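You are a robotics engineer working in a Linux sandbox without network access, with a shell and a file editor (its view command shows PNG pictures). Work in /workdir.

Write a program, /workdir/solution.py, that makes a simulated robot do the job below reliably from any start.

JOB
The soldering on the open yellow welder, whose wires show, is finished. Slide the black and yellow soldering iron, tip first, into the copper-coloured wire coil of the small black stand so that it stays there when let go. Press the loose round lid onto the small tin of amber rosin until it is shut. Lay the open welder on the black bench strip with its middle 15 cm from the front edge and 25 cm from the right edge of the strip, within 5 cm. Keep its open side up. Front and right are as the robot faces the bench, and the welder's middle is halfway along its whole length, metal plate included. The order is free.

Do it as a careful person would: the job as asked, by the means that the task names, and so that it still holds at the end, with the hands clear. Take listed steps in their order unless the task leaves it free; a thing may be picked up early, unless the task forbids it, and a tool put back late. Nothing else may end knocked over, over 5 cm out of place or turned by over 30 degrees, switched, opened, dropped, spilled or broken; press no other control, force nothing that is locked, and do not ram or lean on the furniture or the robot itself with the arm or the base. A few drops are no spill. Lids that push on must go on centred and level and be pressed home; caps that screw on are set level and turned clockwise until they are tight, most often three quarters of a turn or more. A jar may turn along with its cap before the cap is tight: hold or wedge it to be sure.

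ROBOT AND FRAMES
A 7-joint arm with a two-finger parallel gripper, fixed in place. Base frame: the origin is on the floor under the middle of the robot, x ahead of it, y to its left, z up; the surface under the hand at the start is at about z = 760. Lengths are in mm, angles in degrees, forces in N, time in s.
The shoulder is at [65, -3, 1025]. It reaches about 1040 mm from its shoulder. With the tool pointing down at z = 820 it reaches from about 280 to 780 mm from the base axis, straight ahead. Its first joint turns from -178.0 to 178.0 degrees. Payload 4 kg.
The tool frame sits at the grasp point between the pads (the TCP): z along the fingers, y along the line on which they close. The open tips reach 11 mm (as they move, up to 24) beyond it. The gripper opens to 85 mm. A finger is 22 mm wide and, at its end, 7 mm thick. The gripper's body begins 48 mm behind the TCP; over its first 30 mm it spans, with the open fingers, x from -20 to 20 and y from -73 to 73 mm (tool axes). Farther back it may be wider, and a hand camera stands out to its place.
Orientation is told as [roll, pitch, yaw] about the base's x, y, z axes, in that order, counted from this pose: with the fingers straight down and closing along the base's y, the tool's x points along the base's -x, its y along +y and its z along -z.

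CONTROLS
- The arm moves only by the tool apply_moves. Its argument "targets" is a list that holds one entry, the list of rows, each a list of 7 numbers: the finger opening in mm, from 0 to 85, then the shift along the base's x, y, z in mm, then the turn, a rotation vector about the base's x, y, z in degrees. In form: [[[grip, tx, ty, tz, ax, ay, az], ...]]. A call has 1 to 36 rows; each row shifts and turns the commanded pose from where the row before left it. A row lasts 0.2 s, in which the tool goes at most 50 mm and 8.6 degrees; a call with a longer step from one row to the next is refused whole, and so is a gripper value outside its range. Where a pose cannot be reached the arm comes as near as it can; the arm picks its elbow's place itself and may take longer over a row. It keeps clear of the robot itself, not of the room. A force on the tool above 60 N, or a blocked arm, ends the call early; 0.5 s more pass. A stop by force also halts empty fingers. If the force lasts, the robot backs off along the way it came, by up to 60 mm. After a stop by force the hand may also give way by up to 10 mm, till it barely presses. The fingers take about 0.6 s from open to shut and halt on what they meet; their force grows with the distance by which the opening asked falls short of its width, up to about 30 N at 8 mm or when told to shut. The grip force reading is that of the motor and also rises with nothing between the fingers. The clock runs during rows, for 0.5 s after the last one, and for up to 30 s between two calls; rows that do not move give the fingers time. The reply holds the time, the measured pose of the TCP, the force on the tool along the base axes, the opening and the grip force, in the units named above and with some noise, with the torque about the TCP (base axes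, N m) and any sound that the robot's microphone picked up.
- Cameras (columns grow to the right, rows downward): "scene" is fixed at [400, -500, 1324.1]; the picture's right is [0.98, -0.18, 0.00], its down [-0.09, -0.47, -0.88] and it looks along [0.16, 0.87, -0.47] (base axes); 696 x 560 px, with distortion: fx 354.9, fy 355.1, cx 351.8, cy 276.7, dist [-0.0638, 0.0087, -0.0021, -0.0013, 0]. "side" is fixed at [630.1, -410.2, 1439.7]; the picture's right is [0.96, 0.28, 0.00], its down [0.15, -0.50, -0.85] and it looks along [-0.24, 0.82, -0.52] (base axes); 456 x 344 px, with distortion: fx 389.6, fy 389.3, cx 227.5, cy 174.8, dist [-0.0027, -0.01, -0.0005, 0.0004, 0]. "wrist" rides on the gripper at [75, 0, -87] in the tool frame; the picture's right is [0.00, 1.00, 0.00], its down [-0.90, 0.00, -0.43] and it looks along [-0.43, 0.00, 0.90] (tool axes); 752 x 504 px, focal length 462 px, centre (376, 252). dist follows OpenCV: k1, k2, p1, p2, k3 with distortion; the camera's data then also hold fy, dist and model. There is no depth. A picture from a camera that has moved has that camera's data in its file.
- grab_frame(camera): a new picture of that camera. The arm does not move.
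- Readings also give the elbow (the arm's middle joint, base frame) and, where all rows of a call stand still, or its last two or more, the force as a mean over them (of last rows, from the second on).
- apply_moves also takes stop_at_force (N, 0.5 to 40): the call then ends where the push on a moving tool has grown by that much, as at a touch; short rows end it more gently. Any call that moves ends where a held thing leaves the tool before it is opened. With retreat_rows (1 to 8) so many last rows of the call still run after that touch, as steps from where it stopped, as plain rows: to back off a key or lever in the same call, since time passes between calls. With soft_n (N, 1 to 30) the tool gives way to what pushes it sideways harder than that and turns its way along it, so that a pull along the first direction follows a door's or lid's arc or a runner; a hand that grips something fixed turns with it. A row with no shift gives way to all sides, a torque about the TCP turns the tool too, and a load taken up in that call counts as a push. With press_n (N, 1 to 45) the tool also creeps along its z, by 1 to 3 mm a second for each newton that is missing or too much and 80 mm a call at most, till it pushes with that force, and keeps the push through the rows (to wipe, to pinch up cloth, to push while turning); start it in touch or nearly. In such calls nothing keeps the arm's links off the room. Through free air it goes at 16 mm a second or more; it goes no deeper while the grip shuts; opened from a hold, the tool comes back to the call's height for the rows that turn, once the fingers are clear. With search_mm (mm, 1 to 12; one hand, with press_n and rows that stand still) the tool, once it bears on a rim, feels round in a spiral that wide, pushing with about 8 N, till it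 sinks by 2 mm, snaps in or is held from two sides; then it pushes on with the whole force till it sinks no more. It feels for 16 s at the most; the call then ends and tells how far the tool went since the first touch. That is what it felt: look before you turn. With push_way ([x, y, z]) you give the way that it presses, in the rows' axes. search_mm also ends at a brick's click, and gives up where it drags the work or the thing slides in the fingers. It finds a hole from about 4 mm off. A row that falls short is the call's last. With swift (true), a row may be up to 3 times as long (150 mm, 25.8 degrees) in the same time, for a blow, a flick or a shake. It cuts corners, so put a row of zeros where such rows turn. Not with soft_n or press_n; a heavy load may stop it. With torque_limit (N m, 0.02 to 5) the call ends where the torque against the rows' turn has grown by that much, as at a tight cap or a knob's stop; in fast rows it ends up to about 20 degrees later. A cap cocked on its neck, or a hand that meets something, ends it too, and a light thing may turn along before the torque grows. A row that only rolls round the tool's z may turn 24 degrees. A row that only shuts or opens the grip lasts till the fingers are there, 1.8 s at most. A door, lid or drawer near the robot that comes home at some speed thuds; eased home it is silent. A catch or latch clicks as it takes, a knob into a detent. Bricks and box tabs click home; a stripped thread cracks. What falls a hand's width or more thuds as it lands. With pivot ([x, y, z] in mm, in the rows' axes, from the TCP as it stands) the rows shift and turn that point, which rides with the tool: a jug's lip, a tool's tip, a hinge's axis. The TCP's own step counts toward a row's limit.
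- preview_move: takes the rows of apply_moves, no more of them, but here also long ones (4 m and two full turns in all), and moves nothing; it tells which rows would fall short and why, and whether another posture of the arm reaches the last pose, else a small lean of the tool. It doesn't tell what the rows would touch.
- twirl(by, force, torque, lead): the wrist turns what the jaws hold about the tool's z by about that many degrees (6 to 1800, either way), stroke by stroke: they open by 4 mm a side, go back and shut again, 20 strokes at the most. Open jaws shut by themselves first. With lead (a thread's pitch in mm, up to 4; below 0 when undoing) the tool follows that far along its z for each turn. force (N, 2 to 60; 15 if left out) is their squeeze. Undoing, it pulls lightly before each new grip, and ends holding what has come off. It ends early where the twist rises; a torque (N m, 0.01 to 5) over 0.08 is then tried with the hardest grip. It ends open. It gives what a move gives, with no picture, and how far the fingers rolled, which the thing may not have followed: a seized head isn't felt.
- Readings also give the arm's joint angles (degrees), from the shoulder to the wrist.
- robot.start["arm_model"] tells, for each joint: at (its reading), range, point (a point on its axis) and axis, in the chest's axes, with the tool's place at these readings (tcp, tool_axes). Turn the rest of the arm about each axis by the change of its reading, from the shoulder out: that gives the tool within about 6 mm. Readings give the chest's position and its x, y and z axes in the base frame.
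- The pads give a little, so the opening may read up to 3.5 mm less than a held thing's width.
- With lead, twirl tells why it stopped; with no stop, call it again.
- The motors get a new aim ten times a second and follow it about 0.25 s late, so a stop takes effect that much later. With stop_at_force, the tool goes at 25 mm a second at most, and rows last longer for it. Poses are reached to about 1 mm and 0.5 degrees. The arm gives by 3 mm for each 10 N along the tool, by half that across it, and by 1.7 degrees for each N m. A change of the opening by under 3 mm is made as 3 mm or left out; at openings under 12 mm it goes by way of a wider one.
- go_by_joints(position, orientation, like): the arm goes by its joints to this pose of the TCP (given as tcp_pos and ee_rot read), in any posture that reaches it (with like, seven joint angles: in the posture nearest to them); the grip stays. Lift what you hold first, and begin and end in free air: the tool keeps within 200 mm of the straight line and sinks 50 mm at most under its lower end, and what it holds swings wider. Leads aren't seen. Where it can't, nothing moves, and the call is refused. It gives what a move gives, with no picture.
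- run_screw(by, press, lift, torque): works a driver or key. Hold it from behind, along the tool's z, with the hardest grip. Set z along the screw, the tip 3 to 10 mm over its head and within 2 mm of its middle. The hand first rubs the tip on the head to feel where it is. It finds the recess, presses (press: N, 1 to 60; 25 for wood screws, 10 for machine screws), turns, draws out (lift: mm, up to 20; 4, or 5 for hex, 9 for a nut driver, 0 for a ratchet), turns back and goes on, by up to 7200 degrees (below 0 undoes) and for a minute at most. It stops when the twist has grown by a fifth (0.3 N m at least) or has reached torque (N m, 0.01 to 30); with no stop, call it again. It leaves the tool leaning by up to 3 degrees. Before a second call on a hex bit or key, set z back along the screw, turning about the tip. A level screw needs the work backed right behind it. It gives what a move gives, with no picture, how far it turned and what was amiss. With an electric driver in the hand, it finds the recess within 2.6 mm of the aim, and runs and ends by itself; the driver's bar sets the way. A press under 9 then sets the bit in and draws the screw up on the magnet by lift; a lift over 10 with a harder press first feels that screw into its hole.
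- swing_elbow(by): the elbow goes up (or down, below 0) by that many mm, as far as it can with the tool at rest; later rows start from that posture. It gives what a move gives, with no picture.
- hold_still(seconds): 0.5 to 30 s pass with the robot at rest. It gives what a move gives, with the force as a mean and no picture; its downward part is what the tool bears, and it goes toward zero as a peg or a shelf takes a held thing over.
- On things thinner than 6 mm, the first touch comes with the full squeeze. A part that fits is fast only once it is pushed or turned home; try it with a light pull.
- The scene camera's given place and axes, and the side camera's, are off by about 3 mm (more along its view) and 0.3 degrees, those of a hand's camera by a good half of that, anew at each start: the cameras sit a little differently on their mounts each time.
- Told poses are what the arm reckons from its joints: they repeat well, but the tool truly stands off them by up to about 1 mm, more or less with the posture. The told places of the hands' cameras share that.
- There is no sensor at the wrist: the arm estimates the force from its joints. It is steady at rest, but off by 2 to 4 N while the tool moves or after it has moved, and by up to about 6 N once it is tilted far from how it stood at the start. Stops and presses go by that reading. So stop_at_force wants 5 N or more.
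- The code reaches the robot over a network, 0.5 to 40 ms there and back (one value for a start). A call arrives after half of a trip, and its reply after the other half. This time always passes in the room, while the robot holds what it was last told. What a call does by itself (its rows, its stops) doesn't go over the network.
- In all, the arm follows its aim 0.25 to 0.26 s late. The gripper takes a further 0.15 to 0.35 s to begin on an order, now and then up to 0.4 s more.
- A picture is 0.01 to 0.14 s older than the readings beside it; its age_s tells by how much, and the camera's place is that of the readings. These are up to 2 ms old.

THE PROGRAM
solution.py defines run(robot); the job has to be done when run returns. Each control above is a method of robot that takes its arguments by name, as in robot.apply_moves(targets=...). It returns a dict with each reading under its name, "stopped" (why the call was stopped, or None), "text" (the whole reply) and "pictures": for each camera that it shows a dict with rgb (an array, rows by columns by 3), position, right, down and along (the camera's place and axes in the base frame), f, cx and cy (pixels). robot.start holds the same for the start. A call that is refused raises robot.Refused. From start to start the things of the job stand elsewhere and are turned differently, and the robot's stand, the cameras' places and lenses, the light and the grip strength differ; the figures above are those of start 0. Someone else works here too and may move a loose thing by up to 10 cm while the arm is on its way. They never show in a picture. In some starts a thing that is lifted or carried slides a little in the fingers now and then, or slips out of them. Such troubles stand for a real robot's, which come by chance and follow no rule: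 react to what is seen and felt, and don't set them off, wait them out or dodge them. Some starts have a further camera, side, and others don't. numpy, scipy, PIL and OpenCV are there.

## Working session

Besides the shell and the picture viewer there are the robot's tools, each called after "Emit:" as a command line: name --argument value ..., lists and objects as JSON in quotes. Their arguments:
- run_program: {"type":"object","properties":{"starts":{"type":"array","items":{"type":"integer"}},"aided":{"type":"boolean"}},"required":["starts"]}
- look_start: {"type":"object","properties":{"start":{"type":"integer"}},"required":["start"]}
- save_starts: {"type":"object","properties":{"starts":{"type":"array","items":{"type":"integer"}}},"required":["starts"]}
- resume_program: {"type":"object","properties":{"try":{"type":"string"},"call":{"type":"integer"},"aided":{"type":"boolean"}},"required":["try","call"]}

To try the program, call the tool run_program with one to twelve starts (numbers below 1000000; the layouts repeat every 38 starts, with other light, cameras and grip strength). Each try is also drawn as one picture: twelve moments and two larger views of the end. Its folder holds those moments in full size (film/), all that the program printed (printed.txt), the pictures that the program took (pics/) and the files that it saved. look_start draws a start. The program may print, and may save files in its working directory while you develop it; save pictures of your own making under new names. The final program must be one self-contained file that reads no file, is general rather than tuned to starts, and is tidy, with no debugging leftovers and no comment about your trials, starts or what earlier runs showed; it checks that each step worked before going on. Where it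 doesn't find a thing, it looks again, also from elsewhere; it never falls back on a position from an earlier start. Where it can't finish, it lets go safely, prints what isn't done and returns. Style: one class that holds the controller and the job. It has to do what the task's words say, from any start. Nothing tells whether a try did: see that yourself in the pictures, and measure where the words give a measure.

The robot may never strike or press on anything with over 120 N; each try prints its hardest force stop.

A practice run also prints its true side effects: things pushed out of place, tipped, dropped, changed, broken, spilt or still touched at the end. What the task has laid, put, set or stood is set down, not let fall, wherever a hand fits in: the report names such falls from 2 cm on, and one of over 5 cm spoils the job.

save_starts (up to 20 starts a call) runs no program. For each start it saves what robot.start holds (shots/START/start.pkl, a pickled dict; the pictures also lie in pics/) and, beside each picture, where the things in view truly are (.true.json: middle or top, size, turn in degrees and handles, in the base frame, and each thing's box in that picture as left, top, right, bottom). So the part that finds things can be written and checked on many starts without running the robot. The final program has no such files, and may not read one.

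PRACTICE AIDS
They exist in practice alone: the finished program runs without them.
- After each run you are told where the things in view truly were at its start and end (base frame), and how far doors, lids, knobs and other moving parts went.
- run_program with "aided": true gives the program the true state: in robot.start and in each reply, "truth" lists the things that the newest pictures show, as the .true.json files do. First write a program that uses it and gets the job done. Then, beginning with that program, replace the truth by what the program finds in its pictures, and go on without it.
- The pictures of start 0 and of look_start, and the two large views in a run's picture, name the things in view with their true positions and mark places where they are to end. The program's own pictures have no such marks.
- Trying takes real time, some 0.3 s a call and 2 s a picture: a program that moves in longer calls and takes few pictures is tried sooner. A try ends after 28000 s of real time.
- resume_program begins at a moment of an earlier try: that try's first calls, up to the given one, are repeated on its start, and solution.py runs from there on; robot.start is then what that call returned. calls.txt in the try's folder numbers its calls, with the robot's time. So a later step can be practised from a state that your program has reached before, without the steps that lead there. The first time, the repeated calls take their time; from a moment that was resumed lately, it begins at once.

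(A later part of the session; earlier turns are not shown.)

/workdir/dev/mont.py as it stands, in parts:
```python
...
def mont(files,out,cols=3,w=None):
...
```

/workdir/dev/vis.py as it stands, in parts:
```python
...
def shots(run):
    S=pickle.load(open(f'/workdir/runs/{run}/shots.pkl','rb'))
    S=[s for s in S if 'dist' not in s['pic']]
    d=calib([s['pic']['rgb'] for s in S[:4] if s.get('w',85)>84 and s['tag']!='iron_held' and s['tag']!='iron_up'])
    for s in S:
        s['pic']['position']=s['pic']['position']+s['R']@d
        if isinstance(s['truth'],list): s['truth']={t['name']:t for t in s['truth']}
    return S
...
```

View /workdir/pics/a.png

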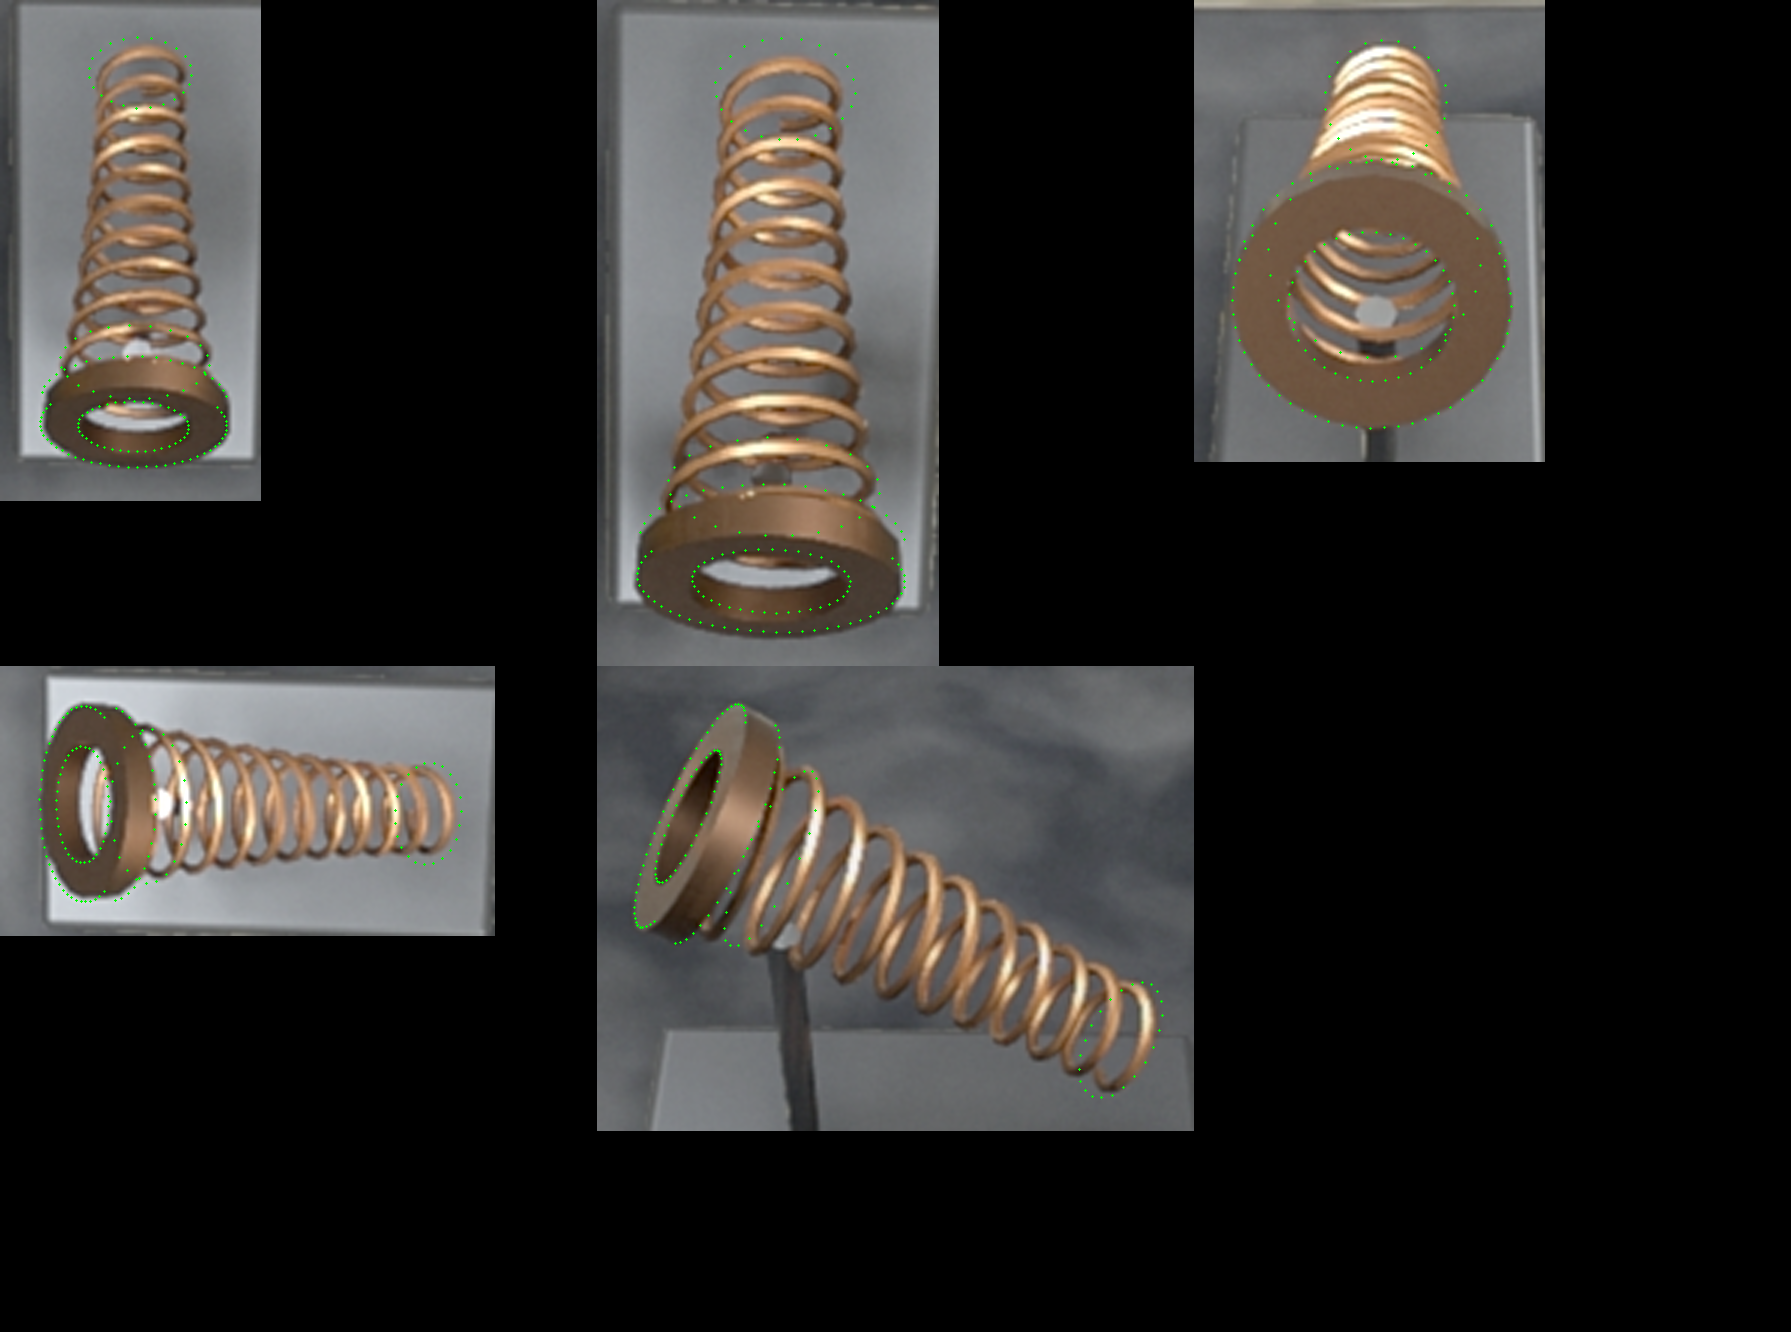

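```bash
cd /workdir; ls; ls dev; cat dev/ctl.py; cat dev/aided.py
```

```text
dev
pics
runs
shots
solution.py
start0
aided.py
common.py
ctl.py
mont.py
t1.py
t2.py
t3.py
t4.py
t5.py
t6.py
vis.py
import numpy as np, cv2, pickle, time
from scipy.spatial.transform import Rotation as Rot
np.set_printoptions(suppress=True,precision=1)
R0=np.diag([-1.,1,-1])
def unit(v): v=np.asarray(v,float); return v/np.linalg.norm(v)
def dirv(a): return np.array([np.cos(np.radians(a)),np.sin(np.radians(a)),0])
def tool(az,tilt=0):
    d=dirv(az); up=np.array([0,0,1.]); t=np.radians(tilt)
    z=-up*np.cos(t)+d*np.sin(t); x=d*np.cos(t)+up*np.sin(t)
    return np.column_stack([x,np.cross(z,x),z])
STD={'stopped','text','t','tcp_pos','ee_rot','contact_force','mean force','ft_torque','gripper_width','gripper_force','joint angles','elbow','chest position','chest axes','truth','pictures',"joints allow a turn about the tool's z of"}
class C:
    def __init__(s,robot):
        s.r=robot; s.T={}; s.held=None; s.take(robot.start); s.shots=[]; s.grip=85; s.sync()
    def sync(s): s.cp=s.p.copy(); s.cR=s.R.copy()
    def truth(s,o):
        for t in o.get('truth',[]) or []:
            n=t['name']
            if n in s.T and n!=s.held and n in('rosin tin','rosin tin lid','soldering iron','iron stand','open welder') and np.linalg.norm(np.subtract(t['centre'],s.T[n]['centre']))>3:
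                print('!! MOVED',n,s.T[n]['centre'],s.T[n]['yaw'],'->',t['centre'],t['yaw'],t['tilt'],'tcp',s.p)
            s.T[n]=t
    def take(s,o,tag=''):
        s.o=o
        if 'tcp_pos' in o:
            s.p=np.array(o['tcp_pos'],float); s.R=Rot.from_euler('xyz',o['ee_rot'],degrees=True).as_matrix()@R0
        s.truth(o)
        h=''
        if s.held:
            t=s.T[s.held]; h=f"{s.held} rel {s.R.T@(t['centre']-s.p)} z {t['centre'][2]} yaw {t['yaw']} tilt {t['tilt']}"
        ex={k:v for k,v in o.items() if k not in STD and k!='arm_model'}
        if tag: print(o['t'],tag,s.p,'err',s.p-s.cp,'F',np.array(o.get('mean force',o['contact_force'])),'w',o['gripper_width'],o['gripper_force'],h,'!! %s %s'%(o['stopped'],ex) if o['stopped'] or ex else '')
        return o
    def go(s,p,R=None,v=45,w=8,still=2,tag='go',**k):
        R=s.cR if R is None else R; p=np.asarray(p,float)
        d=p-s.cp; rv=Rot.from_matrix(R@s.cR.T).as_rotvec(degrees=True)
        n=int(max(1,np.ceil(np.linalg.norm(d)/v),np.ceil(np.linalg.norm(rv)/w)))
        rows=[[s.grip,*(d/n),*(rv/n)]]*n+[[s.grip,0,0,0,0,0,0]]*still
        s.cp,s.cR=p,R
        for i in range(0,len(rows),36):
            o=s.take(s.r.apply_moves(targets=[[[float(x) for x in r] for r in rows[i:i+36]]],**k),tag)
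            if o['stopped']: s.sync(); break
        if np.linalg.norm(s.p-s.cp)>2.5: s.sync()
        return o
    def setgrip(s,g,n=1):
        s.grip=g
        return s.take(s.r.apply_moves(targets=[[[g,0,0,0,0,0,0]]*n]),'grip')
    def shot(s,tag,cam='wrist'):
        o=s.r.grab_frame(camera=cam); s.truth(o)
        s.shots.append(dict(tag=tag,pic=o['pictures'][cam],truth=dict(s.T),p=s.p,R=s.R,w=s.o['gripper_width'])); return o
    def look(s,tag,tgt,az,tilt,h,back=0):
        R=tool(az,tilt); cam=np.array([tgt[0],tgt[1],760+h])+back*dirv(az)
        s.go(cam-R@np.array([75,0,-87.]),R,tag='look '+tag); print('    q',s.o['joint angles']); return s.shot(tag)
    def save(s): pickle.dump(s.shots,open('shots.pkl','wb'))
import sys
UP=np.array([0,0,1.])
raz=lambda p:np.degrees(np.arctan2(p[1],p[0]-60))
def run(robot):
    c=C(robot); old=sys.stdout; sys.stdout=open('log.txt','w')
    try: job(c,robot)
    finally: c.save(); sys.stdout.close(); sys.stdout=old
def job(c,robot):
    S=c.T['black bench strip']; f=S['yaw']+90; sc=np.array(S['top']); r=dirv(f-90); n=dirv(f)
    q7=robot.start['joint angles'][6]
    c.go(c.p,tool(180-np.sign(q7)*70))
    c.look('first',np.array([60,0,0])+520*dirv(raz(c.p)),raz(c.p),20,430)
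    for t in (480,150,-200):
        p=sc+t*r+50*n; c.look('survey',p,(raz(p)+f)/2,20,400)
    P=lambda k:np.array(c.T[k]['centre'],float)
    c.look('stand',P('iron stand'),f,14,240)
    for k in range(4):
        tin=P('rosin tin'); lid=P('rosin tin lid'); c.grip=85
        R=tool(raz(tin),0)
        c.look('lid',lid,raz(tin),0,210,50); lid=P('rosin tin lid')
        c.go([*lid[:2],800],R); c.go([*lid[:2],777.5],R,v=8); c.held='rosin tin lid'; c.setgrip(0)
        c.go([*lid[:2],812],R,v=20)
        if c.o['gripper_width']<55: c.setgrip(85); continue
        for i in range(2):
            tin=P('rosin tin'); c.go(np.array([*tin[:2],812])-54*R[:,0],R,v=20); c.shot('tin_aim')
            if np.linalg.norm(tin-P('rosin tin'))<3: break
        if c.o['gripper_width']<55: c.setgrip(85); continue
        tin=P('rosin tin')-(P('rosin tin lid')-c.p)
        c.go([*tin[:2],803],R,v=15); c.shot('lid_over')
        if c.o['gripper_width']<55: c.go(c.cp+[0,0,30]); c.setgrip(85); continue
        c.go([*tin[:2],788],R,v=1.5,stop_at_force=6,tag='lid down')
        c.take(robot.apply_moves(targets=[[[0,0,0,0,0,0,0]]*8],press_n=15),'press')
        c.setgrip(80); c.go(c.cp+[0,0,30]); c.go([*tin[:2],830],R); c.shot('lid_on');c.setgrip(0)
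        c.go([*tin[:2],798],R,v=3,stop_at_force=6,tag='touch')
        c.take(robot.apply_moves(targets=[[[0,0,0,0,0,0,0]]*12],press_n=45),'press'); print(c.T['rosin tin lid'],c.T['rosin tin'])
        c.go(c.cp+[0,0,100]); c.held=None; c.setgrip(85); c.look('closed',tin,raz(tin),0,210,50)
        break
    c.go(c.cp+[0,0,80])
    for k in range(4):
        I=c.T['soldering iron']; az=I['yaw']+90; a=dirv(az); tau=55
        c.look('iron',P('soldering iron'),az,20,260,0)
        I=c.T['soldering iron']; az=I['yaw']+90; a=dirv(az); R=tool(az,tau)
        low=24*np.cos(np.radians(tau))+11*np.sin(np.radians(tau))
        g=np.array(I['centre'])-a*40; g[2]=760+low
        c.grip=50
        c.go(g+[0,0,35],R); print('    q',c.o['joint angles']); c.shot('iron_pre'); c.go(g,v=10); c.held='soldering iron'; c.setgrip(0); c.shot('iron_grip'); c.shot('s','scene')
        tip=P('soldering iron')+a*103+[0,0,3.6]
        tipT=c.R.T@(tip-c.p); tipT[1]=0
        c.go(c.cp+[0,0,35],v=12); c.shot('iron_up')
        if c.o['gripper_width']<15: c.setgrip(85); continue
        st=np.array(c.T['iron stand coil']['top']); caz=c.T['iron stand coil']['yaw']+180
        inc=32; u=dirv(caz)*np.cos(np.radians(inc))-UP*np.sin(np.radians(inc)); mouth=st-73*u
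        Ri=tool(caz,tau-inc-2)
        Rm=tool(caz+60,tau-12)
        c.go(mouth-50*dirv(caz+60)-[0,0,20]-Rm@tipT,Rm,v=25); c.shot('iron_mid')
        if c.o['gripper_width']<15: c.setgrip(85); continue
        c.go(mouth-12*u-Ri@tipT,Ri,v=25); c.shot('iron_aim'); print('    q',c.o['joint angles'])
        if c.o['gripper_width']<15: c.setgrip(85); continue
        for d in (10,50,86):
            c.go(mouth+d*u-Ri@tipT,Ri,v=5,stop_at_force=6,tag='in')
            c.shot('iron_in')
        print('    q',c.o['joint angles']); c.shot('s','scene')
        c.setgrip(50); c.held=None
        c.go(c.cp+[0,0,80]); c.grip=85; c.look('iron_left',mouth,caz,14,310)
        break
    c.go(sc+400*r-50*n+[0,0,240],tool(f,20))
    c.look('welder',P('open welder'),f,25,330,-60)
    W=c.T['open welder']; ex=dirv(W['yaw']+2); ey=dirv(W['yaw']+92); wc=np.array(W['centre'])
    g=wc-32*ex+28.5*ey; g[2]=785
    R=tool(W['yaw']+2,15)
    c.go(g+[0,0,50],R); print('    q',c.o['joint angles']); c.shot('welder_pre'); c.go(g,R,v=15); c.held='open welder'; c.setgrip(0)
    c.go(g+[0,0,20],R,v=8); c.shot('welder_up')
    goal=sc+420*r+15*n
    d=goal-wc; d[2]=0
    c.go(g+d+[0,0,20],R,v=20); c.shot('welder_over')
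    c.go(g+d,R,v=5,stop_at_force=8); c.setgrip(85); c.held=None; c.go(c.cp+[0,0,100]); c.look('welder_end',goal,f,20,330)
```

```bash
cd /workdir; cat dev/common.py dev/vis.py dev/t6.py dev/mont.py; nproc; free -g; python3 -c "import cv2,scipy,numpy;print(cv2.__version__,scipy.__version__,numpy.__version__)"
```

```text
import pickle, json, glob, numpy as np, cv2, os
def load(s):
    d=pickle.load(open(f'/workdir/shots/{s}/start.pkl','rb'))
    T={}
    for f in glob.glob(f'/workdir/shots/{s}/pics/*.true.json'):
        for t in json.load(open(f))['things']: T[t['name']]=t
    return d,T
from mont import mont
def unit(v): v=np.asarray(v,float); return v/np.linalg.norm(v)
def dirv(a): return np.array([np.cos(np.radians(a)),np.sin(np.radians(a)),0])
def proj(p,X):
    d=np.asarray(X,float)-np.array(p['position']); z=d@np.array(p['along'])
    x=d@np.array(p['right'])/z; y=d@np.array(p['down'])/z
    if 'dist' in p:
        k1,k2,p1,p2,k3=p['dist']; r=x*x+y*y; g=1+k1*r+k2*r*r+k3*r**3
        x,y=x*g+2*p1*x*y+p2*(r+2*x*x),y*g+p1*(r+2*y*y)+2*p2*x*y
    return np.stack([p['cx']+p['f']*x,p['cy']+p.get('fy',p['f'])*y],-1)
def ortho(p,c,ex,ey,w,h,res,off=0.5):
    u,v=np.meshgrid((np.arange(w)-w/2)*res,(np.arange(h)-h/2)*res)
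    X=np.asarray(c,float)+u[...,None]*ex+v[...,None]*ey
    m=(proj(p,X)-off).astype(np.float32)
    return cv2.remap(np.ascontiguousarray(p['rgb'][...,::-1]),m[...,0],m[...,1],cv2.INTER_CUBIC)
def grid(im,res,step=10):
    im=im.copy();h,w=im.shape[:2]; o=im.copy()
    for k in range(-50,51):
        x=int(round(w/2+k*step/res)); y=int(round(h/2+k*step/res))
        col=(0,0,255) if k==0 else (0,255,0)
        cv2.line(o,(x,0),(x,h),col,1); cv2.line(o,(0,y),(w,y),col,1)
        if k%2==0:
            cv2.putText(im,str(k*step),(x-8,10),0,0.35,(255,255,255)); cv2.putText(im,str(-k*step),(0,y+4),0,0.35,(255,255,255))
    return cv2.addWeighted(im,0.8,o,0.2,0)
def loadpic(f):
    p=json.load(open(f.replace('.png','.json'))); p={k:(np.array(v) if isinstance(v,list) else v) for k,v in p.items()}
    p['rgb']=cv2.imread(f)[...,::-1].copy(); return p
from common import *
from scipy.optimize import least_squares
from scipy.ndimage import map_coordinates, gaussian_filter1d
from scipy.spatial.transform import Rotation as Rot
np.set_printoptions(suppress=True,precision=2,linewidth=160)
UP=np.array([0,0,1.])
def pix(v,X): return proj(v,X)-0.5
def sample(im,P): return map_coordinates(im,[P[...,1],P[...,0]],order=1,cval=np.nan)
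def outline(v,curves):
    P=[];N=[]
    for c in curves:
        p=pix(v,c); t=np.gradient(p,axis=0); t/=np.linalg.norm(t,axis=1,keepdims=True)+1e-9
        P.append(p);N.append(np.column_stack([-t[:,1],t[:,0]]))
    return np.vstack(P),np.vstack(N)
def edges(ims,P,N,reach):
    s=np.arange(-reach-1,reach+1.01,0.5); T=N[:,::-1]*[1,-1]
    g=0
    for im in ims:
        pr=np.mean([sample(im,(P+k*T)[:,None]+s[:,None]*N[:,None]) for k in(-1.5,0,1.5)],0)
        g=g+gaussian_filter1d(pr,1.5,axis=1,order=1,mode='nearest')**2
    g=np.nan_to_num(np.sqrt(g)); w=g*np.exp(-0.5*(s/reach)**2)
    k=w[:,2:-2].argmax(1)+2; i=np.arange(len(P)); a,b,c=g[i,k-1],g[i,k],g[i,k+1]
    off=s[k]+0.25*np.clip((a-c)/np.minimum(a-2*b+c,-1e-9),-2,2)
    return P+off[:,None]*N,b
def line(a,b,n=14): return np.linspace(a,b,n)
def feats(v):
    f=v['rgb'].astype(np.float32); L=f.mean(2)/100; W=(f[...,0]-f[...,2])/100
    return [L,W]
def draw(v,P,box=None,k=3,Q=None):
    im=(255*(v['rgb'][...,::-1]/255.)**0.7).astype(np.uint8)
    if box is None:
        lo=np.maximum(P.min(0)-12,0).astype(int); hi=(P.max(0)+12).astype(int)
    else: lo,hi=np.array(box[:2]),np.array(box[2:])
    im=cv2.resize(im[lo[1]:hi[1],lo[0]:hi[0]],None,fx=k,fy=k,interpolation=cv2.INTER_CUBIC)
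    for p in P: cv2.circle(im,tuple(np.round((p-lo+0.5)*k-0.5).astype(int).tolist()),1,(0,255,0),-1)
    if Q is not None:
        for p in Q: cv2.circle(im,tuple(np.round((p-lo+0.5)*k-0.5).astype(int).tolist()),1,(0,0,255),-1)
    return im
TV=dict(position=np.array([75.,0,-87.]),right=np.array([0,1.,0]),down=np.array([-0.9026,0,-0.4305]),along=np.array([-0.4305,0,0.9026]),f=462.2,cx=376,cy=252)
PADS=None
def pads(g):
    yi,yo,zr,zt,yf=g; C=[]
    for s in(-1,1):
        C+=[line([11,s*yi,-24],[11,s*yi,4]),line([11,s*yo,-24],[11,s*yo,4]),line([11,s*45,zt],[11,s*48.5,zt],8),line([-11,s*yf,-22],[-11,s*yf,2],10),line([11,s*45,zr],[11,s*48.5,zr],8)]
    return C
def calib(rgbs):
    v=TV; X=np.vstack(PADS); P,N=outline(v,PADS)
    G=np.stack(np.meshgrid(np.arange(-5,5,.6),np.arange(-5,5,.6),np.arange(-7,7,.6)),-1).reshape(-1,3); p=pix(v,X[None]-G[:,None]); sc=0
    Ls=[feats(dict(rgb=r))[0] for r in rgbs]
    for L in Ls:
        gy,gx=np.gradient(cv2.GaussianBlur(L,(0,0),1.2)); sc=sc+np.minimum(np.abs(sample(gx,p)*N[:,0]+sample(gy,p)*N[:,1]),0.08).mean(1)
    d=G[np.nanargmax(sc)]
    for it in range(2):
        P,N=outline(v,[c-d for c in PADS]); M=[edges([L],P,N,2) for L in Ls]
        d=least_squares(lambda d:np.concatenate([((pix(v,X-d)-Q)*N).sum(1)*np.minimum(b/0.03,1) for Q,b in M]),d,loss='soft_l1',f_scale=0.3).x
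    return TV['position']+d-[75.72,-0.85,-87.8]
def shots(run):
    S=pickle.load(open(f'/workdir/runs/{run}/shots.pkl','rb'))
    S=[s for s in S if 'dist' not in s['pic']]
    d=calib([s['pic']['rgb'] for s in S[:4] if s.get('w',85)>84 and s['tag']!='iron_held' and s['tag']!='iron_up'])
    for s in S:
        s['pic']['position']=s['pic']['position']+s['R']@d
        if isinstance(s['truth'],list): s['truth']={t['name']:t for t in s['truth']}
    return S
def arc(c,e1,e2,r,a0=0,a1=360,n=48):
    a=np.radians(np.linspace(a0,a1,n))[:,None]; return np.asarray(c,float)+r*(np.cos(a)*e1+np.sin(a)*e2)
def fit(views,model,x,reaches=(6,3,2),ch=(0,1),prior=None):
    F=[[feats(v)[c] for c in ch] for v in views]
    for r in reaches:
        M=[]
        for v,f in zip(views,F):
            P,N=outline(v,model(x,v)); Q,b=edges(f,P,N,r); M.append((Q,N,np.minimum(b/0.02,1)))
        res=lambda x:np.concatenate([((pix(v,np.vstack(model(x,v)))-Q)*N).sum(1)*w for v,(Q,N,w) in zip(views,M)]+([prior(x)] if prior else []))
        o=least_squares(res,x,loss='cauchy',f_scale=r/4); x=o.x
    return x,np.median(np.abs(o.fun)),M
EX,EY=np.eye(3)[:2]
PADS=pads([44.13,49.24,-26.16,7.86,42.64])
from vis import *
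S=shots('003_start0')
def sil(c,a,r,v,s):
    w=v['position']-c; w=w-(w@a)*a; d=np.linalg.norm(w); w/=d
    return c+r*(w*r/d+s*np.cross(a,w)*np.sqrt(1-r*r/d/d))
def ring(x,v):
    c=x[:3]; az,inc,ro,ri,th=x[3:8]; u=dirv(az)*np.cos(np.radians(inc))-UP*np.sin(np.radians(inc))
    w=v['position']-c; e1=unit(w-(w@u)*u); e2=np.cross(u,e1)
    return [arc(c,e1,e2,ro,60,300,40),arc(c,e1,e2,ri,0,360,40),arc(c+th*u,e1,e2,ro,-80,80,20)]
V=[s['pic'] for s in S if s['tag']=='stand']
x,e,M=fit(V,ring,np.array([275,487.5,835,44,30,16,10,6.]),(8,5,3,2,2)); print(x,e)
u=dirv(x[3])*np.cos(np.radians(x[4]))-UP*np.sin(np.radians(x[4])); e1=unit(np.cross(u,UP)); e2=np.cross(u,e1)
print('to goal',np.array([318,530,795])-x[:3],(np.array([318,530,795])-x[:3])@np.array([u,e1,e2]).T)
mont([draw(v,outline(v,ring(x,v)+[arc(x[:3]+u*73,e1,e2,9.5,n=24),arc(x[:3]+u*12,e1,e2,12.5,n=24)])[0]) for v in V],'../pics/a.png',3)
for tag,c0,r in (('tin',[125,513,780],29.5),('lid',[57,580,768],32.5)):
    V=[s['pic'] for s in S if s['tag']in('tin','lid')]
    if tag=='tin':
        V=V[:3]; m=lambda x,v:[arc(x[:3],EX,EY,x[3])]
    x,e,M=fit(V,m,np.r_[c0,r],(6,3,2,2),ch=(0,)); print(tag,x,e)
import sys,cv2,numpy as np
def mont(files,out,cols=3,w=None):
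    ims=[cv2.imread(f) if isinstance(f,str) else f for f in files]
    if w: ims=[cv2.resize(i,(w,int(i.shape[0]*w/i.shape[1])),interpolation=cv2.INTER_AREA if w<i.shape[1] else cv2.INTER_CUBIC) for i in ims]
    H=max(i.shape[0] for i in ims);W=max(i.shape[1] for i in ims)
    rows=(len(ims)+cols-1)//cols
    M=np.zeros((rows*H,cols*W,3),np.uint8)
    for k,i in enumerate(ims):
        if i.ndim==2: i=cv2.cvtColor(i,cv2.COLOR_GRAY2BGR)
        M[k//cols*H:k//cols*H+i.shape[0],k%cols*W:k%cols*W+i.shape[1]]=i
    cv2.imwrite(out,M)
if __name__=='__main__':
    mont(sys.argv[4:],sys.argv[1],int(sys.argv[2]),int(sys.argv[3]))
2
               total        used        free      shared  buff/cache   available
Mem:               3           0           3           0           0           3
Swap:              0           0           0
4.12.0 1.16.1 2.3.5
```

View /workdir/start0/pics/000_scene.png

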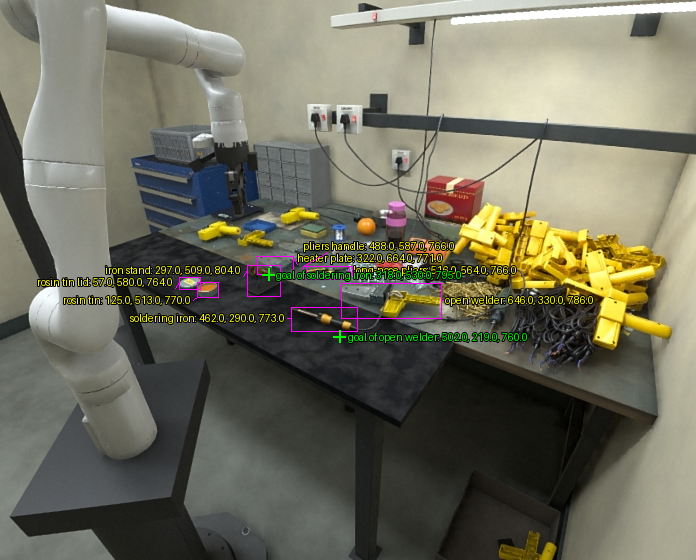

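```bash
cd /workdir/dev; ls ../runs; cat > t7.py <<'E'
from vis import *
S=shots('006_start1')
print([s['tag'] for s in S])
mont([s['pic']['rgb'][...,::-1].copy() for s in S if s['tag'] in('first','survey','stand','iron')],'../pics/a.png',2)
mont([s['pic']['rgb'][...,::-1].copy() for s in S if s['tag'] in('iron_pre','iron_grip','iron_up','iron_mid','iron_aim','iron_in')][:6],'../pics/b.png',2)
E
python3 t7.py
```

```text
003_start0
004_start0
005_start1
005_start3
005_start4
005_start6
005_start8
005_start9
006_start1
006_start21
006_start3
006_start8
['first', 'survey', 'survey', 'survey', 'stand', 'lid', 'tin_aim', 'lid_over', 'lid_on', 'closed', 'iron', 'iron_pre', 'iron_grip', 'iron_up', 'iron_mid', 'iron_aim', 'iron_in', 'iron_in', 'iron_in', 'iron_left', 'welder', 'welder_pre', 'welder_up', 'welder_over', 'welder_end']
```

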